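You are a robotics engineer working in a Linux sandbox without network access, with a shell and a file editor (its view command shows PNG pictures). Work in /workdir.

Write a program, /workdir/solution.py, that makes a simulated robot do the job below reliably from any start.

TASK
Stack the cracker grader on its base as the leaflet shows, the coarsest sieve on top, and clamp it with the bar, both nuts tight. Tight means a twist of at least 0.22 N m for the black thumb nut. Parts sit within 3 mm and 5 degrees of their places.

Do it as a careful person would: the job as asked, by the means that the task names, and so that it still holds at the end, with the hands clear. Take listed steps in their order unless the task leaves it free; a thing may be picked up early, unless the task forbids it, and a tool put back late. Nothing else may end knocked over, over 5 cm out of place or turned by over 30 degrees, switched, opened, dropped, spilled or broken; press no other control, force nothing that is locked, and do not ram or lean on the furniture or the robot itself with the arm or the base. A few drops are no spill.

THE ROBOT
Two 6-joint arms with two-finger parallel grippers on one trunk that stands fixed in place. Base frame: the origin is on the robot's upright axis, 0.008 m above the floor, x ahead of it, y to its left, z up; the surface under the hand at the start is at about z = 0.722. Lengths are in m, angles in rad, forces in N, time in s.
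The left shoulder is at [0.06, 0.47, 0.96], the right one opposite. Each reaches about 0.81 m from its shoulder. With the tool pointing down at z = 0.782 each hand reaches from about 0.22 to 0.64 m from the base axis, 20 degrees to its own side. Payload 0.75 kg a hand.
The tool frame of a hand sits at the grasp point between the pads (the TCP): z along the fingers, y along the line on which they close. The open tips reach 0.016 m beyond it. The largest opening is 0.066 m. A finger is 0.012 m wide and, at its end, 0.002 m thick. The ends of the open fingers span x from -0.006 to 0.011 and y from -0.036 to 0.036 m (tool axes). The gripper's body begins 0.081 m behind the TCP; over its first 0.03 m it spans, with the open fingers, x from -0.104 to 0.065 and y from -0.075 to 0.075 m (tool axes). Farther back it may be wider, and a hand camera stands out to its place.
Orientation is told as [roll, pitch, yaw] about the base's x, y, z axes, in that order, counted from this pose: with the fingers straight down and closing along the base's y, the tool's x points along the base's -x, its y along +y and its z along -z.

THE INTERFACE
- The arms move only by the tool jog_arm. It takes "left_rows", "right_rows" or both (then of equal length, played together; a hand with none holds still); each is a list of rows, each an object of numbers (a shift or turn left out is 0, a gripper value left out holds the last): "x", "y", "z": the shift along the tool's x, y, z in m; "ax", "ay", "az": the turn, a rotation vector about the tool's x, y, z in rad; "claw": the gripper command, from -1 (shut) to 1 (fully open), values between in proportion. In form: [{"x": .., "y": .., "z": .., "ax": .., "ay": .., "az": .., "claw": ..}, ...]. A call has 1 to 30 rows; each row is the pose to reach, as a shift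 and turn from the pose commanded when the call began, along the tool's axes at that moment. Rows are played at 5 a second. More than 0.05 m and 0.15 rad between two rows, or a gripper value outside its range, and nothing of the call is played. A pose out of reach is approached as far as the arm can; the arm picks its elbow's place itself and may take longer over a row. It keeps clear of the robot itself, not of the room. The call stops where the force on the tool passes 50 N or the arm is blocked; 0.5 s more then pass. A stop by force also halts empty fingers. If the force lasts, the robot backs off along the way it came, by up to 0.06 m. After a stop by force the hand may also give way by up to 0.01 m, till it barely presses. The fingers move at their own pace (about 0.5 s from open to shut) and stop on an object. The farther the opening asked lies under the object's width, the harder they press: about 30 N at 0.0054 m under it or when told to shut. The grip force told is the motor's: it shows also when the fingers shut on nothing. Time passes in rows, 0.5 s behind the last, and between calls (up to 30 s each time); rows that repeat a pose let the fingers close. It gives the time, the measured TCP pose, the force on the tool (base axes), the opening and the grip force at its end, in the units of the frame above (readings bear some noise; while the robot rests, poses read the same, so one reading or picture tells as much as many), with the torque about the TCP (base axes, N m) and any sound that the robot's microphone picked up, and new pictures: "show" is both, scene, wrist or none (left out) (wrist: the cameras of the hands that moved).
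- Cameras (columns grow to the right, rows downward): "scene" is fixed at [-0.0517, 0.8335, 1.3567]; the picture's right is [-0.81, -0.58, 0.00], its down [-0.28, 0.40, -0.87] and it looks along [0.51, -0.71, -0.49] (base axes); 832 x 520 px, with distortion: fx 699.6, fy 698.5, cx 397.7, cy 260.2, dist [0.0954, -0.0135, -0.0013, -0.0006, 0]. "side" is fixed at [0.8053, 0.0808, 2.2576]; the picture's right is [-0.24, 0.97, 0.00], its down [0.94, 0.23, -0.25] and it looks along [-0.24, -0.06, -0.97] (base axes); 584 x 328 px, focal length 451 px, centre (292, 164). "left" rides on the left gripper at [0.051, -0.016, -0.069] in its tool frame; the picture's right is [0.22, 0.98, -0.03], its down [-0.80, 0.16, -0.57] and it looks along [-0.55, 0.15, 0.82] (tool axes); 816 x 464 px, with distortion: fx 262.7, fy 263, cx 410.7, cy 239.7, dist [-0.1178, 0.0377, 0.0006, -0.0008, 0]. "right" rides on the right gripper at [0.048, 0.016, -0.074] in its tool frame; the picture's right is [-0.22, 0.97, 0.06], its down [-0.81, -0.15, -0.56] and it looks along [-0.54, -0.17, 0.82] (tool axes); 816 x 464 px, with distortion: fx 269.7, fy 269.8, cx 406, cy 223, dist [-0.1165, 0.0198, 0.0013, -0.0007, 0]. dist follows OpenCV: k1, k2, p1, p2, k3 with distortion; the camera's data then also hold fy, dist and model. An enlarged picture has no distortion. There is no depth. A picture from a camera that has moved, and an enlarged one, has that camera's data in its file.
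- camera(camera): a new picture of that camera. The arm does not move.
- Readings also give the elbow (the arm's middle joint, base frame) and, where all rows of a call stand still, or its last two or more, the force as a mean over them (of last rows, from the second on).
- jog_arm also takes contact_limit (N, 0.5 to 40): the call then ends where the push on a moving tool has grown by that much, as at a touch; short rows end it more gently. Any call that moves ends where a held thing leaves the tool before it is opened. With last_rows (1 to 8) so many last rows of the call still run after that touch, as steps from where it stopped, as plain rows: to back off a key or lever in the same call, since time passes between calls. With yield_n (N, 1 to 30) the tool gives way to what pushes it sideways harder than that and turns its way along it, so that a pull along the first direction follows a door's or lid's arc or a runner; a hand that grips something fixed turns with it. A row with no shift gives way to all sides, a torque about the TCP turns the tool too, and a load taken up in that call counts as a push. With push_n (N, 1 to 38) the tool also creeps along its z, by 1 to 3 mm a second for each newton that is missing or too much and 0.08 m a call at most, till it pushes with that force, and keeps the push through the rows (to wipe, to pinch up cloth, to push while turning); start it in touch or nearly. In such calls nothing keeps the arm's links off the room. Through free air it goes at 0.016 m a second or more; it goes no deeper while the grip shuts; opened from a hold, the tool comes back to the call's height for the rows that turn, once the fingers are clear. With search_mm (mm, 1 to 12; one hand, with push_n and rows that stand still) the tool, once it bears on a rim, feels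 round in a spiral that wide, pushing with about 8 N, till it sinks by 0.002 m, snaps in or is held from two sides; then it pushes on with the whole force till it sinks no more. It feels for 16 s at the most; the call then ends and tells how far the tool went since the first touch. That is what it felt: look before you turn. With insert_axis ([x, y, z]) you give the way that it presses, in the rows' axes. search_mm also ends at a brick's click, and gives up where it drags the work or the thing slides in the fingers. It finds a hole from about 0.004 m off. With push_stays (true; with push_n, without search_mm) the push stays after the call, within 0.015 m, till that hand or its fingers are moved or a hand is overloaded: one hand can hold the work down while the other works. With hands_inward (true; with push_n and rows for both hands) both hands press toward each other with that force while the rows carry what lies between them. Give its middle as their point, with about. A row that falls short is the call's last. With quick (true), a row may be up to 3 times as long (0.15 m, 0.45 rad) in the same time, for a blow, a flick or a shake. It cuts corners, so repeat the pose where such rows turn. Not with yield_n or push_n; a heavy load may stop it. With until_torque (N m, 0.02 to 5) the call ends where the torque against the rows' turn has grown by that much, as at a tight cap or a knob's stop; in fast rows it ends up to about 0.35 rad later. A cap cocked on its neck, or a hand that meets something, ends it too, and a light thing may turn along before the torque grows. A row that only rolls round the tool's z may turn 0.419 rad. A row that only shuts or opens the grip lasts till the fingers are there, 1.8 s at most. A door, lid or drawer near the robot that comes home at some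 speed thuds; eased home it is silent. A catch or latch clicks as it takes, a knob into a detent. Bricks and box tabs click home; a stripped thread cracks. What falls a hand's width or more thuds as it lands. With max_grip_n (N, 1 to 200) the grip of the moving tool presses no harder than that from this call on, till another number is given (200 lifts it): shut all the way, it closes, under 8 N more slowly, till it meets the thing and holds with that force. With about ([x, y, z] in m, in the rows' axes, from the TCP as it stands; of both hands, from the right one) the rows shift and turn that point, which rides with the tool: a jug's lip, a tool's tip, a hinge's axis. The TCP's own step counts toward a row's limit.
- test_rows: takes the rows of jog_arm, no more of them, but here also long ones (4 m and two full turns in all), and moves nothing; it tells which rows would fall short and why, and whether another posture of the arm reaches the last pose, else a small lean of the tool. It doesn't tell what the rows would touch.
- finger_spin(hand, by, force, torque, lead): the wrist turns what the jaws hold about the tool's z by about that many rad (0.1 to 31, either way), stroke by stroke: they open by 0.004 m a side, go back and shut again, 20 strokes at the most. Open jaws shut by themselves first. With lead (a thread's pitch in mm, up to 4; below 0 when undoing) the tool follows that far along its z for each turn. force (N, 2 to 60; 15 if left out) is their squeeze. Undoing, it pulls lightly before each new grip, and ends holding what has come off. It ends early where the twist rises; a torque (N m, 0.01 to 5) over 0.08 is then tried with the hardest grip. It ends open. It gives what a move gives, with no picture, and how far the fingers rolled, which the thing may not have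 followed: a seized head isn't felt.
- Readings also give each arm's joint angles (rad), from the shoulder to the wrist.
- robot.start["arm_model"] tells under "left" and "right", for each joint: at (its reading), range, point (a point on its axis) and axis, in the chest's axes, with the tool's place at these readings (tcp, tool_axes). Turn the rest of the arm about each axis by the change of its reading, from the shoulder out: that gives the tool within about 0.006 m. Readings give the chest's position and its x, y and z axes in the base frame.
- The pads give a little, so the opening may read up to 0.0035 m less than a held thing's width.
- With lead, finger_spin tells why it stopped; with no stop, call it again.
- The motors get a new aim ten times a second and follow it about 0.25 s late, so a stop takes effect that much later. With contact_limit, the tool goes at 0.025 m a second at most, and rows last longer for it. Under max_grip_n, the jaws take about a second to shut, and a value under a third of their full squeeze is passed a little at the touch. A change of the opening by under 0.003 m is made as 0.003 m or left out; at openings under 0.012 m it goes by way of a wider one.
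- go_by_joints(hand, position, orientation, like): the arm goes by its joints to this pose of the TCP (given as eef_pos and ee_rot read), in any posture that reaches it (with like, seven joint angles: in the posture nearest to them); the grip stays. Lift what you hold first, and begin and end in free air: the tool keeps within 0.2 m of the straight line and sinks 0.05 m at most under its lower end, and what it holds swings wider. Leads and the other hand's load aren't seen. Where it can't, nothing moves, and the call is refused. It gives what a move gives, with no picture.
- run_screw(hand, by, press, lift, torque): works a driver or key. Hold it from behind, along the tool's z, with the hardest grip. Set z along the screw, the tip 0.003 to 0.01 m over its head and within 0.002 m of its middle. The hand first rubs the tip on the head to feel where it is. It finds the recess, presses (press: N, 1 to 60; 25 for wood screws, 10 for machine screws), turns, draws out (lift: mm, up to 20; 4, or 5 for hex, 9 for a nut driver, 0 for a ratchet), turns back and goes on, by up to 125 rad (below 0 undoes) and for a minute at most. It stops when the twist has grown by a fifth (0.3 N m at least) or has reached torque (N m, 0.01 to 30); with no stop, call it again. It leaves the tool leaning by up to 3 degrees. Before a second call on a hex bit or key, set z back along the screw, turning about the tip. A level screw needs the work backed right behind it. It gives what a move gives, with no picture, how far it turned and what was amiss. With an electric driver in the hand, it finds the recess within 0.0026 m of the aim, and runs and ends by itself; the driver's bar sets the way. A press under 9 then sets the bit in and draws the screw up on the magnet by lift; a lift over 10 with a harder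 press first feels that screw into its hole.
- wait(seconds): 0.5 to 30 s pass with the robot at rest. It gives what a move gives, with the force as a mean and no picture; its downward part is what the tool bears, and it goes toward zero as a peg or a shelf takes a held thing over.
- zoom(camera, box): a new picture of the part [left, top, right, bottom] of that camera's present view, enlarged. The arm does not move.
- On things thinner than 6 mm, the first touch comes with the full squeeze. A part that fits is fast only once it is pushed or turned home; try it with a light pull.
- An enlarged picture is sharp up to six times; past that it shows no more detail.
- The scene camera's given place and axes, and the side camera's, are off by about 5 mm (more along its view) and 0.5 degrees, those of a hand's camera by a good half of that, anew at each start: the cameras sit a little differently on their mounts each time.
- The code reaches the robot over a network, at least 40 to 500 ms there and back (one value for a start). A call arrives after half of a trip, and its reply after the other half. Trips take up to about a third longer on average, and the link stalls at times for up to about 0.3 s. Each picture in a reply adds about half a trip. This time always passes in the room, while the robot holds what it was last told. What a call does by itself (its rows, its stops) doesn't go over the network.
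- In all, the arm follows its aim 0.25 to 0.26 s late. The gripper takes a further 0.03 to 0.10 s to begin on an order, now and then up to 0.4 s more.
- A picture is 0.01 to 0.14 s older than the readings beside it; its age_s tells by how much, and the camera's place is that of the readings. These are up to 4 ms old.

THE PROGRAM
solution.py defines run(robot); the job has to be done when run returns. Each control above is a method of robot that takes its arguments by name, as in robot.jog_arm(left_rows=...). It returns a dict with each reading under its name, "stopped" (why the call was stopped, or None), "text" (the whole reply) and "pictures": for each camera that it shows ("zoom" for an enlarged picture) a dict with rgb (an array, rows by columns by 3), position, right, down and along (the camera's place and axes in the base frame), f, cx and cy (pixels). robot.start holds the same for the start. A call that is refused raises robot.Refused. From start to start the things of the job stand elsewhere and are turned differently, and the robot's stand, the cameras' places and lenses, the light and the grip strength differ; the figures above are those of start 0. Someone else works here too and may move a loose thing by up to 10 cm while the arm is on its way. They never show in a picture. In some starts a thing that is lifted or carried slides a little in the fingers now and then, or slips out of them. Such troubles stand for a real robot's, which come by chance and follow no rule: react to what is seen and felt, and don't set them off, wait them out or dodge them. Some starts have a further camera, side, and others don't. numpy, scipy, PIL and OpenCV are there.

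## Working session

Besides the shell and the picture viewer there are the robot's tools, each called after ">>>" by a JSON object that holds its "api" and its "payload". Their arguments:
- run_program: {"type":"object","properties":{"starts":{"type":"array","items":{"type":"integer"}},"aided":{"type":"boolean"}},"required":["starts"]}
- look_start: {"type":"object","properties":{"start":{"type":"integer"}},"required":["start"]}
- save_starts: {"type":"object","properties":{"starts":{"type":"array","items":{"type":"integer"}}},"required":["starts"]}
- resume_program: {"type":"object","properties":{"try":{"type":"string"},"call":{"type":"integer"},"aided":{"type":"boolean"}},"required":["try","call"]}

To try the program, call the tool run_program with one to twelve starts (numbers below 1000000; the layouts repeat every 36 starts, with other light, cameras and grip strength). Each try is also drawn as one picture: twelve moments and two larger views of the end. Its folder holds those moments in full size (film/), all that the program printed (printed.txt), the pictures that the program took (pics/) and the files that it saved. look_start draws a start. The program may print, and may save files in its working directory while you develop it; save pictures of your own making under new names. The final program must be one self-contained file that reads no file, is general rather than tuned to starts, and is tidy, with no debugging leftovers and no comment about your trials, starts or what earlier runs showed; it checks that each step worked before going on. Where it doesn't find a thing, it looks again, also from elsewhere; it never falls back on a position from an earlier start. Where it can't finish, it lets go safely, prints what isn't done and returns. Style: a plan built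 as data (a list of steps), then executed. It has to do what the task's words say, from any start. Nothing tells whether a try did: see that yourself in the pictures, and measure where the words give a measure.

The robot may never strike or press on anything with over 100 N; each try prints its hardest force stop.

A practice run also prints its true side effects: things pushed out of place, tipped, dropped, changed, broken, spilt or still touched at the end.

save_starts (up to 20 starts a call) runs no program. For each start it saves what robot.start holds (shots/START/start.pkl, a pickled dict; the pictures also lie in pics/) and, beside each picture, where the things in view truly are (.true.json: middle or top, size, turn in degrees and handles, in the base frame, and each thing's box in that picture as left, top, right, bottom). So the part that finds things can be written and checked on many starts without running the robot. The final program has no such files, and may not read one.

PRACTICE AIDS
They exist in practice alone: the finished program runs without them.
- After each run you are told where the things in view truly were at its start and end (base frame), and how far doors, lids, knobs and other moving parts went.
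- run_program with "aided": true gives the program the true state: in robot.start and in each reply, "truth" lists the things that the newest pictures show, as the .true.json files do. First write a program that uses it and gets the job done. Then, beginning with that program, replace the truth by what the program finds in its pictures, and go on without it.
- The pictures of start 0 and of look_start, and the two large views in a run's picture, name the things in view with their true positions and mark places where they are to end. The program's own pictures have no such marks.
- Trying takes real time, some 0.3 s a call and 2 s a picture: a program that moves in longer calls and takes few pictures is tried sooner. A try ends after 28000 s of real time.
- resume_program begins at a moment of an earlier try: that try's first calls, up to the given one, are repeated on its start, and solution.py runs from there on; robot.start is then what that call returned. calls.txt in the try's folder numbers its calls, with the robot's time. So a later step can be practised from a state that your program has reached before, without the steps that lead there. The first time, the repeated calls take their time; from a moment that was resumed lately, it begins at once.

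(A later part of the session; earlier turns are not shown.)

>>> {"api": "run_program", "payload": {"starts": [1687,1724,1761,1766,1803,1843,1876,1913,1972], "aided": true}}

```text
start 1687: the program ran to its end; ended at 1569 s after 733 calls; force stops 0; side effects: none; picture: runs/036_start1687/film.png
truly, at the start (base frame, m): grader base middle [0.42, 0.105, 0.818], turned -143.0 degrees; crumb pan middle [0.54, -0.122, 0.746], turned -157.0 degrees; fine sieve middle [0.539, -0.353, 0.744], turned 120.0 degrees; medium sieve middle [0.296, 0.433, 0.746], turned -32.0 degrees; coarse sieve middle [0.323, 0.294, 0.746], turned -66.0 degrees; grader lid middle [0.478, 0.522, 0.742], turned 74.0 degrees; clamp bar middle [0.368, -0.195, 0.735], turned 88.0 degrees; black thumb nut middle [0.435, -0.125, 0.736], turned 163.0 degrees; black thumb nut middle [0.418, -0.26, 0.736], turned -57.0 degrees; grader parts board middle [0.469, -0.192, 0.726], turned -86.0 degrees; brown mailer left inner wall middle [0.44, -0.407, 0.723], turned to 0.0 degrees (shut 90.0, open 0.0); brown mailer left front ear middle [0.349, -0.462, 0.723], turned to -0.0 degrees (shut 90.0, open 0.0); brown mailer left wall top middle [0.438, -0.436, 0.723], turned to 0.0 degrees (shut 90.0, open 0.0)
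truly, at the end (base frame, m): grader base middle [0.42, 0.105, 0.818], turned -143.0 degrees; crumb pan middle [0.42, 0.106, 0.781], turned -83.0 degrees; fine sieve middle [0.419, 0.106, 0.807], turned -103.0 degrees; medium sieve middle [0.42, 0.105, 0.833], turned -3.0 degrees; coarse sieve middle [0.419, 0.106, 0.859], turned 154.0 degrees; grader lid middle [0.419, 0.106, 0.881], turned 63.0 degrees; clamp bar middle [0.419, 0.106, 0.899], turned -143.0 degrees; black thumb nut middle [0.482, 0.152, 0.911], turned -10.0 degrees; black thumb nut middle [0.357, 0.058, 0.911], turned 8.0 degrees; brown mailer left front ear middle [0.343, -0.468, 0.723], turned to -0.0 degrees (shut 90.0, open 0.0); grader parts board middle [0.378, 0.386, 0.726], turned -82.0 degrees; brown mailer left outer wall middle [0.43, -0.469, 0.723], turned to -0.0 degrees (shut 90.0, open 0.0); brown mailer front wall middle [0.336, -0.59, 0.723], turned to 0.0 degrees (shut 90.0, open 0.0); brown mailer left wall top middle [0.431, -0.439, 0.723], turned to 0.0 degrees (shut 90.0, open 0.0); brown mailer left inner wall middle [0.433, -0.41, 0.723], turned to 0.0 degrees (shut 90.0, open 0.0); brown mailer middle [0.423, -0.594, 0.723], turned -93.0 degrees
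truly, parts that move: brown mailer left inner wall turns from 90 (shut) to 0 (open) degrees: 0 at the start, 0 to 0 on the way, 0 at the end; brown mailer left front ear turns from 90 (shut) to 0 (open) degrees: -0 at the start, -0 to -0 on the way, -0 at the end; brown mailer left wall top turns from 90 (shut) to 0 (open) degrees: 0 at the start, 0 to 0 on the way, 0 at the end; brown mailer front wall turns from 90 (shut) to 0 (open) degrees: 0 at the start, 0 to 0 on the way, 0 at the end; brown mailer left outer wall turns from 90 (shut) to 0 (open) degrees: 0 at the start, 0 to 0 on the way, -0 at the end; brown mailer left back ear turns from 90 (shut) to 0 (open) degrees: 0 at the start, 0 to 0 on the way, 0 at the end; brown mailer right front ear turns from 90 (shut) to 0 (open) degrees: -0 at the start, -0 to -0 on the way, -0 at the end; brown mailer back wall turns from 90 (shut) to 0 (open) degrees: -0 at the start, -0 to -0 on the way, -0 at the end

start 1724: the program ran to its end; ended at 1407 s after 601 calls; force stops 0; side effects: none; picture: runs/036_start1724/film.png
truly, at the start (base frame, m): grader base middle [0.397, 0.106, 0.824], turned 169.0 degrees; crumb pan middle [0.43, -0.099, 0.747], turned -121.0 degrees; fine sieve middle [0.35, 0.485, 0.747], turned -89.0 degrees; medium sieve middle [0.493, 0.448, 0.747], turned 108.0 degrees; coarse sieve middle [0.468, -0.3, 0.747], turned -173.0 degrees; grader lid middle [0.427, 0.302, 0.743], turned -57.0 degrees; clamp bar middle [0.274, -0.168, 0.736], turned 85.0 degrees; black thumb nut middle [0.334, -0.085, 0.736], turned -6.0 degrees; black thumb nut middle [0.351, -0.219, 0.736], turned 161.0 degrees; grader parts board middle [0.379, -0.181, 0.726], turned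 -90.0 degrees; grader parts board middle [0.399, 0.394, 0.726], turned -99.0 degrees; grader leaflet middle [0.678, 0.023, 0.854], turned -87.0 degrees
truly, at the end (base frame, m): grader base middle [0.397, 0.104, 0.824], turned 168.0 degrees; crumb pan middle [0.397, 0.104, 0.784], turned -46.0 degrees; fine sieve middle [0.397, 0.104, 0.812], turned -93.0 degrees; medium sieve middle [0.397, 0.104, 0.839], turned 46.0 degrees; coarse sieve middle [0.397, 0.103, 0.867], turned 118.0 degrees; grader lid middle [0.396, 0.103, 0.89], turned 163.0 degrees; clamp bar middle [0.398, 0.104, 0.91], turned 168.0 degrees; black thumb nut middle [0.316, 0.121, 0.922], turned 111.0 degrees; black thumb nut middle [0.478, 0.087, 0.922], turned 13.0 degrees; brown mailer left front ear middle [0.293, -0.505, 0.723], turned to -0.0 degrees (shut 90.0, open 0.0); brown mailer left wall top middle [0.385, -0.52, 0.723], turned to 0.0 degrees (shut 90.0, open 0.0); brown mailer left outer wall middle [0.37, -0.546, 0.723], turned to 0.0 degrees (shut 90.0, open 0.0); brown mailer left inner wall middle [0.4, -0.494, 0.723], turned to 0.0 degrees (shut 90.0, open 0.0); grader parts board middle [0.399, 0.394, 0.726], turned -99.0 degrees; brown mailer left back ear middle [0.444, -0.592, 0.723], turned to 0.0 degrees (shut 90.0, open 0.0); brown mailer front wall middle [0.231, -0.61, 0.723], turned to 0.0 degrees (shut 90.0, open 0.0)
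truly, parts that move: brown mailer left front ear turns from 90 (shut) to 0 (open) degrees: -0 at the start, -0 to -0 on the way, -0 at the end; brown mailer left wall top turns from 90 (shut) to 0 (open) degrees: 0 at the start, 0 to 0 on the way, 0 at the end; brown mailer left outer wall turns from 90 (shut) to 0 (open) degrees: 0 at the start, 0 to 0 on the way, 0 at the end; brown mailer left inner wall turns from 90 (shut) to 0 (open) degrees: 0 at the start, 0 to 0 on the way, 0 at the end; brown mailer left back ear turns from 90 (shut) to 0 (open) degrees: 0 at the start, 0 to 0 on the way, 0 at the end; brown mailer front wall turns from 90 (shut) to 0 (open) degrees: 0 at the start, 0 to 0 on the way, 0 at the end; brown mailer left lid wing turns from 90 (shut) to 0 (open) degrees: 0 at the start, 0 to 0 on the way, 0 at the end

start 1761: the program ran to its end; ended at 1750 s after 695 calls; force stops 0; side effects: none; picture: runs/036_start1761/film.png
truly, at the start (base frame, m): grader base middle [0.405, 0.028, 0.84], turned 89.0 degrees; crumb pan middle [0.42, 0.242, 0.755], turned 36.0 degrees; fine sieve middle [0.594, 0.386, 0.755], turned -5.0 degrees; medium sieve middle [0.403, 0.389, 0.755], turned -94.0 degrees; coarse sieve middle [0.511, -0.202, 0.755], turned 173.0 degrees; grader lid middle [0.568, -0.408, 0.751], turned 127.0 degrees; clamp bar middle [0.346, -0.273, 0.743], turned 91.0 degrees; black thumb nut middle [0.402, -0.176, 0.744], turned 132.0 degrees; black thumb nut middle [0.4, -0.348, 0.744], turned -116.0 degrees; grader parts board middle [0.448, -0.268, 0.733], turned -90.0 degrees; grader parts board middle [0.495, 0.318, 0.733], turned -94.0 degrees; brown mailer left lid wing middle [0.434,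 -0.563, 0.73], turned to 0.0 degrees (shut 90.0, open 0.0)
truly, at the end (base frame, m): grader base middle [0.405, 0.028, 0.84], turned 89.0 degrees; crumb pan middle [0.405, 0.028, 0.797], turned -170.0 degrees; fine sieve middle [0.405, 0.027, 0.827], turned -22.0 degrees; medium sieve middle [0.405, 0.026, 0.857], turned 56.0 degrees; coarse sieve middle [0.405, 0.026, 0.887], turned 148.0 degrees; grader lid middle [0.405, 0.028, 0.912], turned 117.0 degrees; clamp bar middle [0.404, 0.028, 0.933], turned -91.0 degrees; black thumb nut middle [0.406, 0.118, 0.947], turned 53.0 degrees; black thumb nut middle [0.403, -0.063, 0.947], turned 68.0 degrees; brown mailer left back ear middle [0.344, -0.572, 0.73], turned to 0.0 degrees (shut 90.0, open 0.0); brown mailer left inner wall middle [0.243, -0.536, 0.73], turned to 0.0 degrees (shut 90.0, open 0.0); brown mailer left wall top middle [0.251, -0.564, 0.73], turned to 0.0 degrees (shut 90.0, open 0.0); brown mailer left lid wing middle [0.434, -0.563, 0.73], turned to 0.0 degrees (shut 90.0, open 0.0); brown mailer left outer wall middle [0.259, -0.593, 0.73], turned to 0.0 degrees (shut 90.0, open 0.0); brown mailer back wall middle [0.378, -0.689, 0.73], turned to -0.0 degrees (shut 90.0, open 0.0); brown mailer left front ear middle [0.177, -0.62, 0.73], turned to -0.0 degrees (shut 90.0, open 0.0)
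truly, parts that move: brown mailer left lid wing turns from 90 (shut) to 0 (open) degrees: 0 at the start, 0 to 0 on the way, 0 at the end; brown mailer left back ear turns from 90 (shut) to 0 (open) degrees: 0 at the start, 0 to 0 on the way, 0 at the end; brown mailer left inner wall turns from 90 (shut) to 0 (open) degrees: 0 at the start, 0 to 0 on the way, 0 at the end; brown mailer left wall top turns from 90 (shut) to 0 (open) degrees: 0 at the start, 0 to 0 on the way, 0 at the end; brown mailer left outer wall turns from 90 (shut) to 0 (open) degrees: 0 at the start, 0 to 0 on the way, 0 at the end; brown mailer left front ear turns from 90 (shut) to 0 (open) degrees: -0 at the start, -0 to -0 on the way, -0 at the end; brown mailer back wall turns from 90 (shut) to 0 (open) degrees: -0 at the start, -0 to -0 on the way, -0 at the end; brown mailer lid turns from 90 (shut) to 0 (open) degrees: -0 at the start, -0 to -0 on the way, -0 at the end

start 1766: the program ran to its end; ended at 1253 s after 623 calls; force stops 0; side effects: none; picture: runs/036_start1766/film.png
truly, at the start (base frame, m): grader base middle [0.434, -0.102, 0.842], turned -146.0 degrees; crumb pan middle [0.487, -0.382, 0.763], turned 37.0 degrees; fine sieve middle [0.504, -0.542, 0.763], turned -1.0 degrees; medium sieve middle [0.374, 0.095, 0.763], turned -106.0 degrees; coarse sieve middle [0.373, 0.262, 0.763], turned -60.0 degrees; grader lid middle [0.558, 0.25, 0.759], turned -28.0 degrees; clamp bar middle [0.323, -0.445, 0.752], turned 77.0 degrees; black thumb nut middle [0.385, -0.358, 0.752], turned -35.0 degrees; black thumb nut middle [0.389, -0.489, 0.752], turned 13.0 degrees; grader parts board middle [0.417, -0.444, 0.742], turned -91.0 degrees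; grader parts board middle [0.435, 0.181, 0.742], turned -91.0 degrees
truly, at the end (base frame, m): grader base middle [0.434, -0.103, 0.842], turned -147.0 degrees; crumb pan middle [0.435, -0.102, 0.801], turned -88.0 degrees; fine sieve middle [0.435, -0.103, 0.83], turned -94.0 degrees; medium sieve middle [0.435, -0.103, 0.858], turned -21.0 degrees; coarse sieve middle [0.435, -0.104, 0.886], turned 51.0 degrees; grader lid middle [0.435, -0.103, 0.91], turned -4.0 degrees; clamp bar middle [0.435, -0.103, 0.93], turned -147.0 degrees; black thumb nut middle [0.505, -0.056, 0.942], turned -30.0 degrees; black thumb nut middle [0.364, -0.149, 0.942], turned -76.0 degrees; grader parts board middle [0.417, -0.444, 0.742], turned -91.0 degrees; brown mailer left inner wall middle [0.39, -0.674, 0.739], turned to 0.0 degrees (shut 90.0, open 0.0); brown mailer left front ear middle [0.284, -0.69, 0.739], turned to -0.0 degrees (shut 90.0, open 0.0); brown mailer left wall top middle [0.376, -0.7, 0.739], turned to 0.0 degrees (shut 90.0, open 0.0); brown mailer left outer wall middle [0.363, -0.727, 0.739], turned to 0.0 degrees (shut 90.0, open 0.0); brown mailer left back ear middle [0.439, -0.769, 0.739], turned to 0.0 degrees (shut 90.0, open 0.0); brown mailer front wall middle [0.228, -0.798, 0.739], turned to 0.0 degrees (shut 90.0, open 0.0)
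truly, parts that move: brown mailer left inner wall turns from 90 (shut) to 0 (open) degrees: 0 at the start, 0 to 0 on the way, 0 at the end; brown mailer left front ear turns from 90 (shut) to 0 (open) degrees: -0 at the start, -0 to -0 on the way, -0 at the end; brown mailer left wall top turns from 90 (shut) to 0 (open) degrees: 0 at the start, 0 to 0 on the way, 0 at the end; brown mailer left outer wall turns from 90 (shut) to 0 (open) degrees: 0 at the start, 0 to 0 on the way, 0 at the end; brown mailer left back ear turns from 90 (shut) to 0 (open) degrees: 0 at the start, 0 to 0 on the way, 0 at the end; brown mailer front wall turns from 90 (shut) to 0 (open) degrees: 0 at the start, 0 to 0 on the way, 0 at the end; brown mailer left lid wing turns from 90 (shut) to 0 (open) degrees: 0 at the start, 0 to 0 on the way, 0 at the end; brown mailer back wall turns from 90 (shut) to 0 (open) degrees: -0 at the start, -0 to -0 on the way, -0 at the end

start 1803: the program ran to its end; ended at 1256 s after 538 calls; force stops 0; side effects: none; picture: runs/036_start1803/film.png
truly, at the start (base frame, m): grader base middle [0.364, -0.101, 0.819], turned -5.0 degrees; crumb pan middle [0.501, 0.325, 0.748], turned -49.0 degrees; fine sieve middle [0.317, 0.313, 0.748], turned 147.0 degrees; medium sieve middle [0.406, 0.121, 0.748], turned -144.0 degrees; coarse sieve middle [0.501, -0.281, 0.748], turned 112.0 degrees; grader lid middle [0.577, -0.5, 0.744], turned 127.0 degrees; clamp bar middle [0.34, -0.334, 0.737], turned 94.0 degrees; black thumb nut middle [0.376, -0.252, 0.738], turned -144.0 degrees; black thumb nut middle [0.409, -0.398, 0.738], turned 132.0 degrees; grader parts board middle [0.418, 0.235, 0.728], turned -89.0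 degrees; grader parts board middle [0.44, -0.352, 0.728], turned -89.0 degrees; brown mailer left lid wing middle [0.485, -0.562, 0.725], turned to 0.0 degrees (shut 90.0, open 0.0); brown mailer left back ear middle [0.411, -0.615, 0.725], turned to 0.0 degrees (shut 90.0, open 0.0); brown mailer left inner wall middle [0.306, -0.634, 0.725], turned to 0.0 degrees (shut 90.0, open 0.0); grader leaflet middle [0.755, 0.027, 0.857], turned -79.0 degrees; brown mailer left wall top middle [0.327, -0.654, 0.725], turned to 0.0 degrees (shut 90.0, open 0.0)
truly, at the end (base frame, m): grader base middle [0.364, -0.101, 0.819], turned -6.0 degrees; crumb pan middle [0.364, -0.101, 0.782], turned 149.0 degrees; fine sieve middle [0.364, -0.1, 0.808], turned -18.0 degrees; medium sieve middle [0.363, -0.101, 0.834], turned 114.0 degrees; coarse sieve middle [0.364, -0.102, 0.86], turned 6.0 degrees; grader lid middle [0.365, -0.101, 0.882], turned 103.0 degrees; clamp bar middle [0.364, -0.101, 0.9], turned -6.0 degrees; black thumb nut middle [0.441, -0.109, 0.911], turned -46.0 degrees; black thumb nut middle [0.411, -0.397, 0.738], turned 132.0 degrees; brown mailer left inner wall middle [0.306, -0.634, 0.725], turned to 0.0 degrees (shut 90.0, open 0.0); brown mailer left back ear middle [0.411, -0.615, 0.725], turned to 0.0 degrees (shut 90.0, open 0.0); brown mailer left wall top middle [0.327, -0.654, 0.725], turned to 0.0 degrees (shut 90.0, open 0.0); brown mailer left lid wing middle [0.485, -0.562, 0.725], turned to 0.0 degrees (shut 90.0, open 0.0); brown mailer left outer wall middle [0.348, -0.675, 0.725], turned to 0.0 degrees (shut 90.0, open 0.0); grader parts board middle [0.44, -0.352, 0.728], turned -89.0 degrees; brown mailer left front ear middle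 [0.29, -0.739, 0.725], turned to -0.0 degrees (shut 90.0, open 0.0)
truly, parts that move: brown mailer left lid wing turns from 90 (shut) to 0 (open) degrees: 0 at the start, 0 to 0 on the way, 0 at the end; brown mailer left back ear turns from 90 (shut) to 0 (open) degrees: 0 at the start, 0 to 0 on the way, 0 at the end; brown mailer left inner wall turns from 90 (shut) to 0 (open) degrees: 0 at the start, 0 to 0 on the way, 0 at the end; brown mailer left wall top turns from 90 (shut) to 0 (open) degrees: 0 at the start, 0 to 0 on the way, 0 at the end; brown mailer left outer wall turns from 90 (shut) to 0 (open) degrees: 0 at the start, 0 to 0 on the way, 0 at the end; brown mailer left front ear turns from 90 (shut) to 0 (open) degrees: -0 at the start, -0 to -0 on the way, -0 at the end; brown mailer back wall turns from 90 (shut) to 0 (open) degrees: -0 at the start, -0 to -0 on the way, -0 at the end; brown mailer lid turns from 90 (shut) to 0 (open) degrees: -0 at the start, -0 to -0 on the way, -0 at the end

start 1843: the program ran to its end; ended at 1366 s after 616 calls; force stops 0; side effects: none; picture: runs/036_start1843/film.png
truly, at the start (base frame, m): grader base middle [0.511, -0.02, 0.823], turned 90.0 degrees; crumb pan middle [0.59, -0.382, 0.749], turned -140.0 degrees; fine sieve middle [0.409, 0.212, 0.749], turned -50.0 degrees; medium sieve middle [0.647, 0.34, 0.749], turned -134.0 degrees; coarse sieve middle [0.441, 0.368, 0.749], turned -22.0 degrees; grader lid middle [0.529, -0.222, 0.744], turned 58.0 degrees; clamp bar middle [0.379, -0.275, 0.737], turned 90.0 degrees; black thumb nut middle [0.347, -0.095, 0.73], turned 9.0 degrees; black thumb nut middle [0.455, -0.337, 0.738], turned -117.0 degrees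; grader parts board middle [0.511, 0.28, 0.728], turned -95.0 degrees; grader parts board middle [0.486, -0.294, 0.728], turned -90.0 degrees
truly, at the end (base frame, m): grader base middle [0.511, -0.02, 0.823], turned 91.0 degrees; crumb pan middle [0.511, -0.019, 0.784], turned -95.0 degrees; fine sieve middle [0.511, -0.02, 0.811], turned 38.0 degrees; medium sieve middle [0.512, -0.019, 0.838], turned -155.0 degrees; coarse sieve middle [0.512, -0.02, 0.865], turned 87.0 degrees; grader lid middle [0.513, -0.02, 0.888], turned 28.0 degrees; clamp bar middle [0.512, -0.019, 0.907], turned -89.0 degrees; black thumb nut middle [0.51, 0.061, 0.919], turned 9.0 degrees; black thumb nut middle [0.513, -0.1, 0.919], turned 125.0 degrees; brown mailer left front ear middle [0.332, -0.623, 0.725], turned to -0.0 degrees (shut 90.0, open 0.0); brown mailer left inner wall middle [0.436, -0.597, 0.725], turned to 0.0 degrees (shut 90.0, open 0.0); brown mailer left wall top middle [0.425, -0.625, 0.725], turned to 0.0 degrees (shut 90.0, open 0.0); brown mailer left outer wall middle [0.413, -0.652, 0.725], turned to 0.0 degrees (shut 90.0, open 0.0); brown mailer front wall middle [0.285, -0.736, 0.725], turned to 0.0 degrees (shut 90.0, open 0.0); brown mailer left back ear middle [0.493, -0.687, 0.725], turned to 0.0 degrees (shut 90.0, open 0.0); grader parts board middle [0.486, -0.294, 0.728], turned -90.0 degrees
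truly, parts that move: brown mailer left front ear turns from 90 (shut) to 0 (open) degrees: -0 at the start, -0 to -0 on the way, -0 at the end; brown mailer left inner wall turns from 90 (shut) to 0 (open) degrees: 0 at the start, 0 to 0 on the way, 0 at the end; brown mailer left wall top turns from 90 (shut) to 0 (open) degrees: 0 at the start, 0 to 0 on the way, 0 at the end; brown mailer left outer wall turns from 90 (shut) to 0 (open) degrees: 0 at the start, 0 to 0 on the way, 0 at the end; brown mailer front wall turns from 90 (shut) to 0 (open) degrees: 0 at the start, 0 to 0 on the way, 0 at the end; brown mailer left back ear turns from 90 (shut) to 0 (open) degrees: 0 at the start, 0 to 0 on the way, 0 at the end; brown mailer left lid wing turns from 90 (shut) to 0 (open) degrees: 0 at the start, 0 to 0 on the way, 0 at the end

start 1876: the program ran to its end; ended at 1793 s after 718 calls; force stops 0; side effects: none; picture: runs/036_start1876/film.png
truly, at the start (base frame, m): grader base middle [0.51, -0.051, 0.829], turned -122.0 degrees; crumb pan middle [0.587, -0.415, 0.752], turned -27.0 degrees; medium sieve middle [0.365, 0.335, 0.754], turned -52.0 degrees; fine sieve middle [0.579, 0.326, 0.751], turned 80.0 degrees; coarse sieve middle [0.362, 0.146, 0.754], turned 125.0 degrees; grader lid middle [0.527, -0.253, 0.749], turned 132.0 degrees; clamp bar middle [0.347, -0.307, 0.742], turned 89.0 degrees; black thumb nut middle [0.354, -0.149, 0.735], turned -151.0 degrees; black thumb nut middle [0.43, -0.385, 0.743], turned -81.0 degrees; grader parts board middle [0.442, -0.334, 0.732], turned -98.0 degrees; grader parts board middle [0.418, 0.243, 0.732], turned -90.0 degrees
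truly, at the end (base frame, m): grader base middle [0.512, -0.049, 0.829], turned -122.0 degrees; crumb pan middle [0.513, -0.05, 0.79], turned 21.0 degrees; medium sieve middle [0.513, -0.049, 0.817], turned 60.0 degrees; fine sieve middle [0.514, -0.05, 0.844], turned -8.0 degrees; coarse sieve middle [0.513, -0.05, 0.872], turned 104.0 degrees; grader lid middle [0.512, -0.051, 0.894], turned -140.0 degrees; clamp bar middle [0.513, -0.051, 0.914], turned -122.0 degrees; black thumb nut middle [0.556, 0.02, 0.926], turned 139.0 degrees; black thumb nut middle [0.469, -0.119, 0.926], turned 76.0 degrees; brown mailer left inner wall middle [0.33, -0.592, 0.73], turned to 0.0 degrees (shut 90.0, open 0.0); brown mailer left wall top middle [0.334, -0.621, 0.73], turned to 0.0 degrees (shut 90.0, open 0.0); brown mailer left outer wall middle [0.338, -0.651, 0.73], turned to 0.0 degrees (shut 90.0, open 0.0); brown mailer left back ear middle [0.424, -0.642, 0.73], turned to 0.0 degrees (shut 90.0, open 0.0); grader parts board middle [0.442, -0.334, 0.732], turned -98.0 degrees; brown mailer left front ear middle [0.252, -0.665, 0.73], turned to -0.0 degrees (shut 90.0, open 0.0); brown mailer left lid wing middle [0.515, -0.645, 0.73], turned to 0.0 degrees (shut 90.0, open 0.0)
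truly, parts that move: brown mailer left inner wall turns from 90 (shut) to 0 (open) degrees: 0 at the start, 0 to 0 on the way, 0 at the end; brown mailer left wall top turns from 90 (shut) to 0 (open) degrees: 0 at the start, 0 to 0 on the way, 0 at the end; brown mailer left outer wall turns from 90 (shut) to 0 (open) degrees: 0 at the start, 0 to 0 on the way, 0 at the end; brown mailer left back ear turns from 90 (shut) to 0 (open) degrees: 0 at the start, 0 to 0 on the way, 0 at the end; brown mailer left front ear turns from 90 (shut) to 0 (open) degrees: -0 at the start, -0 to -0 on the way, -0 at the end; brown mailer left lid wing turns from 90 (shut) to 0 (open) degrees: 0 at the start, 0 to 0 on the way, 0 at the end; brown mailer back wall turns from 90 (shut) to 0 (open) degrees: -0 at the start, -0 to -0 on the way, -0 at the end; brown mailer lid turns from 90 (shut) to 0 (open) degrees: -0 at the start, -0 to -0 on the way, -0 at the end

start 1913: the program ran to its end; ended at 1977 s after 735 calls; force stops 0; side effects: none; picture: runs/036_start1913/film.png
truly, at the start (base frame, m): grader base middle [0.489, 0.142, 0.832], turned -61.0 degrees; crumb pan middle [0.549, 0.472, 0.755], turned 69.0 degrees; medium sieve middle [0.493, -0.066, 0.756], turned -39.0 degrees; fine sieve middle [0.501, -0.316, 0.756], turned -67.0 degrees; coarse sieve middle [0.353, 0.327, 0.756], turned 112.0 degrees; grader lid middle [0.333, 0.485, 0.752], turned 117.0 degrees; clamp bar middle [0.287, -0.109, 0.745], turned -85.0 degrees; black thumb nut middle [0.491, -0.2, 0.746], turned 37.0 degrees; black thumb nut middle [0.38, -0.218, 0.746], turned 15.0 degrees; grader parts board middle [0.423, -0.176, 0.736], turned -83.0 degrees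; brown mailer left inner wall middle [0.311, -0.421, 0.733], turned to 0.0 degrees (shut 90.0, open 0.0); brown mailer left wall top middle [0.322, -0.449, 0.733], turned to 0.0 degrees (shut 90.0, open 0.0); grader parts board middle [0.403, 0.413, 0.736], turned -83.0 degrees; brown mailer left back ear middle [0.415, -0.448, 0.733], turned to 0.0 degrees (shut 90.0, open 0.0); brown mailer left lid wing middle [0.504, -0.429, 0.733], turned to 0.0 degrees (shut 90.0, open 0.0)
truly, at the end (base frame, m): grader base middle [0.486, 0.142, 0.832], turned -62.0 degrees; crumb pan middle [0.485, 0.142, 0.793], turned 86.0 degrees; medium sieve middle [0.485, 0.142, 0.82], turned 34.0 degrees; fine sieve middle [0.486, 0.142, 0.847], turned 53.0 degrees; coarse sieve middle [0.486, 0.143, 0.874], turned -8.0 degrees; grader lid middle [0.487, 0.143, 0.897], turned -66.0 degrees; clamp bar middle [0.487, 0.142, 0.916], turned -62.0 degrees; black thumb nut middle [0.448, 0.214, 0.928], turned 26.0 degrees; black thumb nut middle [0.524, 0.07, 0.928], turned 101.0 degrees; brown mailer left outer wall middle [0.333, -0.476, 0.733], turned to 0.0 degrees (shut 90.0, open 0.0); brown mailer left wall top middle [0.322, -0.449, 0.733], turned to 0.0 degrees (shut 90.0, open 0.0); brown mailer left inner wall middle [0.311, -0.421, 0.733], turned to 0.0 degrees (shut 90.0, open 0.0); brown mailer left front ear middle [0.253, -0.511, 0.733], turned to -0.0 degrees (shut 90.0, open 0.0); brown mailer left back ear middle [0.415, -0.448, 0.733], turned to 0.0 degrees (shut 90.0, open 0.0); brown mailer middle [0.379, -0.593, 0.733], turned -69.0 degrees; grader parts board middle [0.403, 0.413, 0.736], turned -83.0 degrees
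truly, parts that move: brown mailer left inner wall turns from 90 (shut) to 0 (open) degrees: 0 at the start, 0 to 0 on the way, 0 at the end; brown mailer left wall top turns from 90 (shut) to 0 (open) degrees: 0 at the start, 0 to 0 on the way, 0 at the end; brown mailer left back ear turns from 90 (shut) to 0 (open) degrees: 0 at the start, 0 to 0 on the way, 0 at the end; brown mailer left lid wing turns from 90 (shut) to 0 (open) degrees: 0 at the start, 0 to 0 on the way, 0 at the end; brown mailer left outer wall turns from 90 (shut) to 0 (open) degrees: 0 at the start, 0 to 0 on the way, 0 at the end; brown mailer left front ear turns from 90 (shut) to 0 (open) degrees: -0 at the start, -0 to -0 on the way, -0 at the end; brown mailer front wall turns from 90 (shut) to 0 (open) degrees: 0 at the start, 0 to 0 on the way, 0 at the end; brown mailer back wall turns from 90 (shut) to 0 (open) degrees: -0 at the start, -0 to -0 on the way, -0 at the end

start 1972: the program ran to its end; ended at 1747 s after 719 calls; force stops 0; side effects: none; picture: runs/036_start1972/film.png
truly, at the start (base frame, m): grader base middle [0.512, 0.151, 0.829], turned -79.0 degrees; crumb pan middle [0.618, -0.298, 0.754], turned -90.0 degrees; fine sieve middle [0.393, 0.321, 0.754], turned 103.0 degrees; medium sieve middle [0.611, -0.13, 0.754], turned 133.0 degrees; coarse sieve middle [0.379, 0.489, 0.754], turned -86.0 degrees; grader lid middle [0.575, 0.496, 0.749], turned 152.0 degrees; clamp bar middle [0.406, -0.182, 0.742], turned 90.0 degrees; black thumb nut middle [0.395, 0.032, 0.734], turned -69.0 degrees; black thumb nut middle [0.49, -0.26, 0.743], turned -4.0 degrees; grader parts board middle [0.537, -0.175, 0.732], turned -90.0 degrees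; grader parts board middle [0.458, 0.42, 0.732], turned -86.0 degrees; brown mailer left front ear middle [0.527, -0.384, 0.729], turned to -0.0 degrees (shut 90.0, open 0.0)
truly, at the end (base frame, m): grader base middle [0.512, 0.151, 0.829], turned -79.0 degrees; crumb pan middle [0.511, 0.151, 0.79], turned 81.0 degrees; fine sieve middle [0.511, 0.152, 0.817], turned -42.0 degrees; medium sieve middle [0.511, 0.152, 0.845], turned -57.0 degrees; coarse sieve middle [0.512, 0.151, 0.872], turned 79.0 degrees; grader lid middle [0.513, 0.151, 0.895], turned 112.0 degrees; clamp bar middle [0.512, 0.151, 0.915], turned 101.0 degrees; black thumb nut middle [0.496, 0.232, 0.927], turned 68.0 degrees; black thumb nut middle [0.528, 0.07, 0.927], turned 0.0 degrees; brown mailer right front ear middle [0.337, -0.537, 0.729], turned to -0.0 degrees (shut 90.0, open 0.0); brown mailer front wall middle [0.431, -0.46, 0.729], turned to 0.0 degrees (shut 90.0, open 0.0); brown mailer right outer wall middle [0.389, -0.607, 0.729], turned to 0.0 degrees (shut 90.0, open 0.0); brown mailer right wall top middle [0.366, -0.626, 0.729], turned to 0.0 degrees (shut 90.0, open 0.0); brown mailer middle [0.486, -0.528, 0.729], turned -141.0 degrees; grader parts board middle [0.458, 0.42, 0.732], turned -86.0 degrees; brown mailer right inner wall middle [0.343, -0.644, 0.729], turned to 0.0 degrees (shut 90.0, open 0.0)
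truly, parts that move: brown mailer left front ear turns from 90 (shut) to 0 (open) degrees: -0 at the start, -0 to -0 on the way, -0 at the end; brown mailer right front ear turns from 90 (shut) to 0 (open) degrees: -0 at the start, -0 to -0 on the way, -0 at the end; brown mailer front wall turns from 90 (shut) to 0 (open) degrees: 0 at the start, 0 to 0 on the way, 0 at the end; brown mailer right outer wall turns from 90 (shut) to 0 (open) degrees: 0 at the start, 0 to 0 on the way, 0 at the end; brown mailer right wall top turns from 90 (shut) to 0 (open) degrees: 0 at the start, 0 to 0 on the way, 0 at the end; brown mailer right inner wall turns from 90 (shut) to 0 (open) degrees: 0 at the start, 0 to 0 on the way, 0 at the end; brown mailer right back ear turns from 90 (shut) to 0 (open) degrees: 0 at the start, 0 to 0 on the way, 0 at the end; brown mailer left outer wall turns from 90 (shut) to 0 (open) degrees: 0 at the start, 0 to 0 on the way, 0 at the end
```

```bash
cd /workdir; dev/sm 036 150 12
```

```text
== 036_start1687 733 1569.3 s real time 1880
Trouble at 'set the pan on the base': the pan is not where it was
 [call 92 jog_arm ['stopped: stopped in row 7 (right hand): the held thing left the tool; the commanded pose is now the measured one', 'stopped in row
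Trouble at 'set the pan on the base': the right arm stopped: stopped in row 7 (right hand): the held thing left the tool; the commanded pose is now th
 [call 256 jog_arm ['stopped: stopped in row 5 (left hand): the held thing left the tool; the commanded pose is now the measured one', 'stopped in row
Trouble at 'set the coarse sieve on top': the left arm stopped: stopped in row 5 (left hand): the held thing left the tool; the commanded pose is now 
 591 1169 tightened 0.48 gap 0.18 left -0.3 T(482 152 911 y-10 t0) T(420 105 818 y-143 t0 s0.932)
 731 1558 tightened 0.52 gap 0.21 left -0.7 T(357 58 911 y8 t0) T(420 105 818 y-143 t0 s0.932)
  end T(420 105 818 y-143 t0 s0.932) p(0.3 0.7|0 1) f(-0.1 0.5|-1 1) m(0.1 0.2|0 0) c(-0.6 0.5|-1 1) l(-0.4 0.9|-1 1) b(-0.8 0.3|-1 1)
== 036_start1724 601 1406.9 s real time 1809
 430 912 tightened 0.55 gap 0.18 left -0.8 T(313 120 922 y111 t0) T(395 103 824 y169 t0 s0.989)
 598 1393 tightened 0.47 gap 0.22 left -0.3 T(478 87 922 y13 t0) T(397 104 824 y168 t0 s0.989)
  end T(397 104 824 y168 t0 s0.989) p(-0.0 0.3|0 0) f(-0.1 0.1|0 0) m(-0.4 -0.4|0 0) c(-0.6 -1.0|0 -1) l(-0.6 -0.6|-1 -1) b(1.0 0.3|1 0)
== 036_start1761 695 1749.9 s real time 2066
 547 1244 tightened 0.48 gap 0.02 left -0.9 T(406 118 947 y53 t0) T(405 28 840 y89 t0 s1.076)
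 693 1741 tightened 0.38 gap 0.28 left -1.1 T(403 -63 947 y68 t0) T(405 28 840 y89 t0 s1.076)
  end T(405 28 840 y89 t0 s1.076) p(-0.1 0.1|0 0) f(-0.1 -0.6|0 -1) m(-0.0 -1.4|0 -2) c(0.3 -1.3|0 -2) l(0.4 -0.5|0 0) b(-1.0 0.3|-1 0)
== 036_start1766 623 1252.8 s real time 1697
 474 859 tightened 0.35 gap 0.28 left -2.5 T(505 -56 942 y-30 t0) T(434 -102 842 y-147 t0 s1.009)
 619 1236 tightened 0.54 gap 0.29 left -1.5 T(364 -149 942 y-76 t0) T(434 -103 842 y-147 t0 s1.009)
  end T(434 -103 842 y-147 t0 s1.009) p(0.4 0.5|1 1) f(0.4 0.2|1 0) m(0.1 -0.2|1 0) c(-0.1 -0.5|1 -1) l(-0.1 -0.2|1 0) b(1.1 -0.4|1 0)
== 036_start1803 538 1256.0 s real time 1562
 442 1026 tightened 0.37 gap 0.05 left -1.3 T(441 -109 911 y-46 t0) T(364 -101 819 y-6 t0 s0.926)
Trouble at 'start the second nut': there is no free way for the left arm
Trouble at 'start the second nut': there is no free way for the left arm
Trouble at 'start the second nut': there is no free way for the left arm
Trouble at 'start the second nut': there is no free way for the left arm
Trouble at 'start the second nut': there is no free way for the left arm
Trouble at 'start the second nut': there is no free way for the left arm
Trouble at 'start the second nut': there is no free way for the left arm
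GAVE UP
  end T(364 -101 819 y-6 t0 s0.926) p(0.3 0.1|0 0) f(-0.3 0.4|0 1) m(-0.6 -0.2|-1 0) c(-0.1 -0.5|0 -1) l(0.6 -0.7|1 0) b(0.4 0.5|0 0)
== 036_start1843 616 1366.2 s real time 1767
 480 961 tightened 0.52 gap 0.19 left -1.3 T(509 62 919 y9 t0) T(511 -18 823 y91 t0 s0.960)
 614 1355 tightened 0.48 gap 0.25 left 0.0 T(513 -100 919 y125 t0) T(511 -20 823 y91 t0 s0.960)
  end T(511 -20 823 y91 t0 s0.960) p(-0.2 0.1|0 1) f(-0.2 0.0|0 0) m(0.3 0.2|1 1) c(1.0 -0.6|1 0) l(1.4 -0.9|2 0) b(0.5 0.5|1 1)
== 036_start1876 718 1792.8 s real time 2311
 582 1315 tightened 0.48 gap 0.17 left -0.3 T(556 20 926 y138 t0) T(512 -49 829 y-123 t0 s0.975)
 715 1778 tightened 0.36 gap 0.30 left -0.8 T(469 -119 926 y76 t0) T(512 -49 829 y-122 t0 s0.975)
  end T(512 -49 829 y-122 t0 s0.975) p(0.1 -0.2|1 -1) m(0.8 -0.1|1 0) f(0.9 -0.3|2 -1) c(0.4 -0.8|1 -1) l(-0.1 -1.4|0 -2) b(-0.2 -1.2|1 -2)
== 036_start1913 735 1977.1 s real time 2317
 [call 113 jog_arm ['stopped: stopped in row 5 (left hand): the held thing left the tool; the commanded pose is now the measured one', 'stopped in row
Trouble at 'set the first sieve on the pan': the left arm stopped: stopped in row 5 (left hand): the held thing left the tool; the commanded pose is n
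 518 1326 tightened 0.44 gap 0.21 left -0.5 T(449 214 928 y27 t0) T(488 143 832 y-61 t0 s0.968)
 733 1965 tightened 0.56 gap 0.11 left 0.9 T(524 70 928 y101 t0) T(486 142 832 y-62 t0 s0.968)
  end T(486 142 832 y-62 t0 s0.968) p(-0.8 -0.3|-1 0) m(-0.4 -0.3|-1 0) f(0.3 -0.0|0 0) c(0.2 0.4|0 1) l(0.8 0.6|1 1) b(0.8 -0.5|1 0)
== 036_start1972 719 1746.5 s real time 2104
 487 1115 tightened 0.43 gap 0.19 left -1.0 T(495 232 927 y68 t0) T(512 151 829 y-79 t0 s0.982)
 687 1676 tightened 0.45 gap 0.23 left -0.2 T(528 70 927 y0 t0) T(512 151 829 y-79 t0 s0.982)
  end T(512 151 829 y-79 t0 s0.982) p(-0.7 0.6|-1 0) f(-0.9 1.1|-1 1) m(-0.7 1.1|-1 1) c(0.1 0.5|0 0) l(0.9 0.3|1 0) b(0.2 0.7|0 0)
```

```bash
cd /workdir; dev/lg 036_start1803 | sed -n '/STEP 13 /,$p' | cut -c1-170 | grep -v -E "^near|^down" | head -70
```

```text
STEP 13 start the second nut 442 1026 cpu 131
 442 1026 take nut right effort 0.16 lean 8
 445 1034 rec nut 1 [0.48 -0.19 -0.87 0. 0. 0. ] out 0.48 match 0.96 black
 448 1039 rec nut 1 [0.31 -0.16 0.13 0. 0. 0. ] out 0.36 match 0.96 black
 448 1039 around nut [0.6 0.4 0. 2.1 -6.4 0.2]
 449 1041 shut 26.6
 451 1043 rec nut 1 [-0.5 0.3 0.2 0.2 1.1 0. ] out 0.48 match 0.99 black
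 454 1055 rec nut 1 [0.2 0.3 0.3 3.5 -1.7 0. ] out 0.45 match 0.98 black
Trouble at 'start the second nut': there is no free way for the left arm
Traceback (most recent call last):
 File "solution.py", line 1001, in look
 self.travel(arm, self.vantage(arm, points, distance, elevation, own, lines))
 ~~~~~~~~~~~^^^^^^^^^^^^^^^^^^^^^^^^^^^^^^^^^^^^^^^^^^^^^^^^^^^^^^^^^^^^^^^^^
 File "solution.py", line 920, in travel
 self.go(arm, goal)
 ~~~~~~~^^^^^^^^^^^
 File "solution.py", line 953, in go
 raise Trouble(f"there is no free way for the {arm.name} arm")
<run_path>.Trouble: there is no free way for the left arm
 464 1082 rec nut 1 [0.16 -0.07 -0.46 0.13 -0.08 0. ] out 0.43 match 0.99 black
Trouble at 'start the second nut': there is no free way for the left arm
Traceback (most recent call last):
 File "solution.py", line 1001, in look
 self.travel(arm, self.vantage(arm, points, distance, elevation, own, lines))
 ~~~~~~~~~~~^^^^^^^^^^^^^^^^^^^^^^^^^^^^^^^^^^^^^^^^^^^^^^^^^^^^^^^^^^^^^^^^^
 File "solution.py", line 920, in travel
 self.go(arm, goal)
 ~~~~~~~^^^^^^^^^^^
 File "solution.py", line 953, in go
 raise Trouble(f"there is no free way for the {arm.name} arm")
<run_path>.Trouble: there is no free way for the left arm
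 474 1106 rec nut 1 [-0.2 -0.1 0.2 -2.2 -0.2 -0. ] out 0.43 match 0.99 black
Trouble at 'start the second nut': there is no free way for the left arm
Traceback (most recent call last):
 File "solution.py", line 1001, in look
 self.travel(arm, self.vantage(arm, points, distance, elevation, own, lines))
 ~~~~~~~~~~~^^^^^^^^^^^^^^^^^^^^^^^^^^^^^^^^^^^^^^^^^^^^^^^^^^^^^^^^^^^^^^^^^
 File "solution.py", line 920, in travel
 self.go(arm, goal)
 ~~~~~~~^^^^^^^^^^^
 File "solution.py", line 953, in go
 raise Trouble(f"there is no free way for the {arm.name} arm")
<run_path>.Trouble: there is no free way for the left arm
 484 1131 rec nut 1 [0.3 0.1 -0.2 1. 1. 0. ] out 0.43 match 0.98 black
Trouble at 'start the second nut': there is no free way for the left arm
Traceback (most recent call last):
 File "solution.py", line 1001, in look
 self.travel(arm, self.vantage(arm, points, distance, elevation, own, lines))
 ~~~~~~~~~~~^^^^^^^^^^^^^^^^^^^^^^^^^^^^^^^^^^^^^^^^^^^^^^^^^^^^^^^^^^^^^^^^^
 File "solution.py", line 920, in travel
 self.go(arm, goal)
 ~~~~~~~^^^^^^^^^^^
 File "solution.py", line 953, in go
 raise Trouble(f"there is no free way for the {arm.name} arm")
<run_path>.Trouble: there is no free way for the left arm
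 494 1154 rec nut 1 [-0.07 -0.16 -0.13 -0.53 -0.35 0. ] out 0.43 match 0.99 black
Trouble at 'start the second nut': there is no free way for the left arm
Traceback (most recent call last):
 File "solution.py", line 1001, in look
 self.travel(arm, self.vantage(arm, points, distance, elevation, own, lines))
 ~~~~~~~~~~~^^^^^^^^^^^^^^^^^^^^^^^^^^^^^^^^^^^^^^^^^^^^^^^^^^^^^^^^^^^^^^^^^
 File "solution.py", line 920, in travel
 self.go(arm, goal)
 ~~~~~~~^^^^^^^^^^^
 File "solution.py", line 953, in go
 raise Trouble(f"there is no free way for the {arm.name} arm")
<run_path>.Trouble: there is no free way for the left arm
 504 1178 rec nut 1 [0.1 0. 0.5 -1.4 0.4 -0. ] out 0.44 match 0.99 black
Trouble at 'start the second nut': there is no free way for the left arm
Traceback (most recent call last):
```

```bash
cd /workdir && cat src/f_room.py; sed -n '/def set_down/,/def gap_around/p' src/k_job.py
```

```text
# ---------------------------------------------------------------- moving about the room

BOARD = 8 * MM


class Room:
    """The arms, the table's height, the grader's parts and the obstacles. Boards may lie anywhere on the table."""

    def __init__(self, arms, table):
        self.arms, self.table, self.things = arms, table, []
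        self.obstacles = [Thing("trunk", Shape(boxes=[(200, 620, 0, 845)]), frame(shift=(-0.02, 0, 0)))]

    def other(self, arm):
        return self.arms[arm is self.arms[0]]

    def clearance(self, arm, postures, opening, without=None, load=None, precise=False):
        """How far the arm, and what it holds at `load` (points in the tool's axes), stays from the table and the things.

        In `precise` work a gap counts the more the nearer it is to the fingertips, and these may go down to the table.
        """
        centres, radii = arm.balls(postures, opening)
        if load is not None:
            centres = np.concatenate([centres, carry(arm.fk(postures), load)], -2)
            radii = np.r_[radii, np.full(len(load), 2 * MM)]
        gaps = centres[..., 2] - self.table - np.where(precise & (radii < 8 * MM), -BOARD, BOARD)
        for thing in self.things + self.obstacles:
            if thing is not without:
                gaps = np.minimum(gaps, thing.distance(centres))
        return ((gaps - radii) * (np.maximum(12 * MM / radii, 1) if precise else 1)).min(-1)

    def apart(self, arm, postures):
        """How far the arm, with what it holds, stays from the other one, less a margin."""
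        centres, radii = arm.balls(postures, WIDEST)
        centres, radii = centres[..., ::2, :], radii[::2]
        if arm.held:
            centres = np.concatenate([centres, carry(arm.fk(postures), arm.held.own[None, :3, 3])], -2)
            radii = np.r_[radii, arm.held.radius]
        theirs = zip(*self.other(arm).balls(self.other(arm).q, WIDEST))
        return np.min([(norm(centres - centre) - radii).min(-1) - radius for centre, radius in theirs], 0) - 0.03

    def rest(self, arm):
        if norm(arm.q - on_side(arm, REST)) > 0.2:
            self.go(arm, on_side(arm, REST))

    def travel(self, arm, goal):
        """Go to a posture; the other arm makes way where it has to."""
        if arm.slack(goal) < -0.1:
            raise Trouble(f"the {arm.name} arm cannot reach")
        if not self.other(arm).held and self.apart(arm, np.linspace(arm.q, goal, 12)[3:]).min() < 0.015:
            self.rest(self.other(arm))
        self.go(arm, goal)

    def go(self, arm, goal):
        """Go to a posture by a short way that keeps well clear of everything, slowly where it is narrow."""
        load = None if arm.held is None else carry(inv(arm.pose), arm.held.outline[::3])

        def gaps(postures):
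            return np.minimum(self.clearance(arm, postures, arm.opening, arm.held, load), self.apart(arm, postures))

        ends = np.array([arm.q, goal])
        tools, end_gaps = arm.fk(ends), gaps(ends)

        def risks(postures):
            away = np.array([norm(step_to(tool, arm.fk(postures)) * [1, 1, 1, 0.1, 0.1, 0.1]) for tool in tools])
            least = np.minimum(8 * MM, np.min(end_gaps[:, None] - 1.5 * MM + 0.05 * away, 0))
            gap = gaps(postures)
            return np.where(gap > least, 1 + 8 * np.maximum(1 - gap / 0.035, 0) ** 2, np.inf)

        random = np.random.default_rng(0)
        shifts = np.vstack([np.outer([0.02, 0.045, 0.08, 0.12, 0.17, 0.23], Z), 0.11 * heading(np.arange(16) * np.pi / 8)])
        mixed = ends[0] + random.uniform(-0.1, 1.1, (120, 1)) * (ends[1] - ends[0]) + [0, -0.15, 0.05, 0, 0, 0]
        mixed += random.normal(size=mixed.shape) * [0.2, 0.25, 0.25, 0.1, 0.2, 0.2] * random.uniform(0.2, 1.3, (120, 1))
        nodes = np.vstack([arm.ik(frame(shift=shifts) @ tool) for tool in tools] + [mixed])
        nodes = np.vstack([ends, nodes[(arm.slack(nodes) > 0) & np.isfinite(risks(nodes))]])
        costs = norm((nodes[:, None] - nodes) * [1, 1, 0.7, 0.4, 0.4, 0.2]) + 0.03

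        def stretch(a, b):
            return np.linspace(nodes[a], nodes[b], int(norm((nodes[a] - nodes[b]) * [1, 1, 1, 0.5, 0.5, 0.25]) / 0.02) + 2)[1:]

        checked = set()
        while True:
            lengths, before = dijkstra(costs, indices=0, return_predecessors=True)
            if np.isinf(lengths[1]):
                raise Trouble(f"there is no free way for the {arm.name} arm")
            path = [1]
            while path[0]:
                path.insert(0, before[path[0]])
            legs = list(zip(path, path[1:]))
            if checked.issuperset(legs):
                break
            for leg in set(legs) - checked:
                costs[leg] *= 0.6 * risks(stretch(*leg)).mean()
                checked.add(leg)
        way = np.vstack([stretch(*leg) for leg in legs])
        arm.follow(way, np.clip(ndimage.minimum_filter1d(gaps(way), 5) / 0.035, 0.25, 1.0 if arm.held else 1.3))

    def vantage(self, arm, points, distance, elevation, own=None, unlike=(), facing=np.zeros(3)):
        """A free posture from which the camera sees the points well, from the side they are `facing`,
        and not along the lines of sight `unlike`."""
        middle, view = (points.min(0) + points.max(0)) / 2, View(arm, arm.robot.start["pictures"][arm.name])
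        bearing, rise, reach = grid(np.arange(0, 360, 15) * DEG, np.clip(elevation + np.array([-0.2, 0, 0.2, 0.45]), -0.3, 1.5),
                                    distance * np.array([1, 1.3, 1.7, 2.3])).T
        lines = heading(bearing) * np.cos(rise)[:, None] + Z * np.sin(rise)[:, None]
        eyes = middle + reach[:, None] * lines
        postures = arm.ik(looking(arm, eyes[:, None], middle, np.arange(-180, 180, 30) * DEG))
        costs = 0.04 * norm(postures - arm.q) + (abs(rise - elevation) + np.log(reach / distance) - 2 * lines @ facing)[:, None]
        for line in unlike:
            costs += 1.5 * (lines @ unit(line))[:, None] ** 4
        usable = (arm.slack(postures) > 0.05) & (abs(postures[..., 3]) < 1.6)
        usable[usable] = np.minimum(self.clearance(arm, postures[usable], arm.opening), self.apart(arm, postures[usable])) > 0.03
        costs[~usable] = np.inf
        balls = [self.other(arm).balls(self.other(arm).q, self.other(arm).opening)]
        best, choice = np.inf, None
        for index in np.argsort(costs.min(1)):
            if costs[index].min() >= best:
                break
            hidden = hidden_by(self.things + self.obstacles, balls, eyes[index], points, own)
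            for posture, cost in zip(postures[index, usable[index]], costs[index, usable[index]]):
                view.pose = arm.fk(posture) @ arm.mount
                cost += 2.5 * np.mean(hidden | ~view.shows(points))
                if cost < best:
                    best, choice = cost, posture
        if choice is None:
            raise Trouble(f"the {arm.name} hand has no place to look from")
        return choice

    def look(self, arms, points, distance, elevation, own=None, unlike=()):
        """An enlarged picture of the points by each of the arms, each from another side."""
        views = []
        for arm in arms:
            lines = [view.pose[:3, 3] - points.mean(0) for view in [*unlike, *views]]
            self.travel(arm, self.vantage(arm, points, distance, elevation, own, lines))
            views.append(self.photo(arm, points))
        return views

    def photo(self, arm, points=None):
        """A new picture from the hand's camera, enlarged around `points` if any are given."""
        balls = [self.other(arm).balls(self.other(arm).q, self.other(arm).opening)]
        if points is None:
            return View(arm, arm.robot.camera(camera=arm.name)["pictures"][arm.name], balls)
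        whole = View(arm, arm.robot.start["pictures"][arm.name])
        pixels = whole.lens(carry(inv(arm.pose @ arm.mount), points + 0.012 * unit(points - points.mean(0))))
        low = np.clip(pixels.min(0) - 4, 0, whole.size - 60)
        high = np.clip(pixels.max(0) + 4, low + 40, whole.size)
        return View(arm, arm.robot.zoom(camera=arm.name, box=[int(v) for v in (*low, *high)])["pictures"]["zoom"], balls)
    def set_down(self, arm, place):
        """Lower the held part onto the bar, or onto the table or a board, whichever it meets."""
        part = arm.held
        self.room.travel(arm, arm.ik(raised(place, 0.03) @ inv(part.own)))
        self.check_hold(arm)
        arm.settle(raised(place, 0.02), 2 * MM, 4)
        if place[2, 3] > self.room.table + 0.03:
            feel_down(arm, place, MM)
        else:
            for height in np.arange(0.006, -0.02, -0.004):
                arm.glide(raised(place, height) @ inv(part.own), learn=False)
                LOG('lower',round(height*1000),step_to(place,part.pose)*1000)#DBG
                if part.place[2] > place[2, 3] + height + 4 * MM:
                    break
        self.let_go(arm, part)
        part.pose = frame(about(Z, yaw_of(part.pose)), part.place)
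        LOG('set down',part.place*1000,TRUE(part))#DBG
        views = [self.room.photo(arm)] + self.room.look([arm], surroundings(part), 0.22, 0.8, part)
        if recognise(part, doubt_of(3 * MM, 2 * MM, turn=0.03), views, self.things):
            self.astray.discard(part)

    def gap_around(self, part, place):
```

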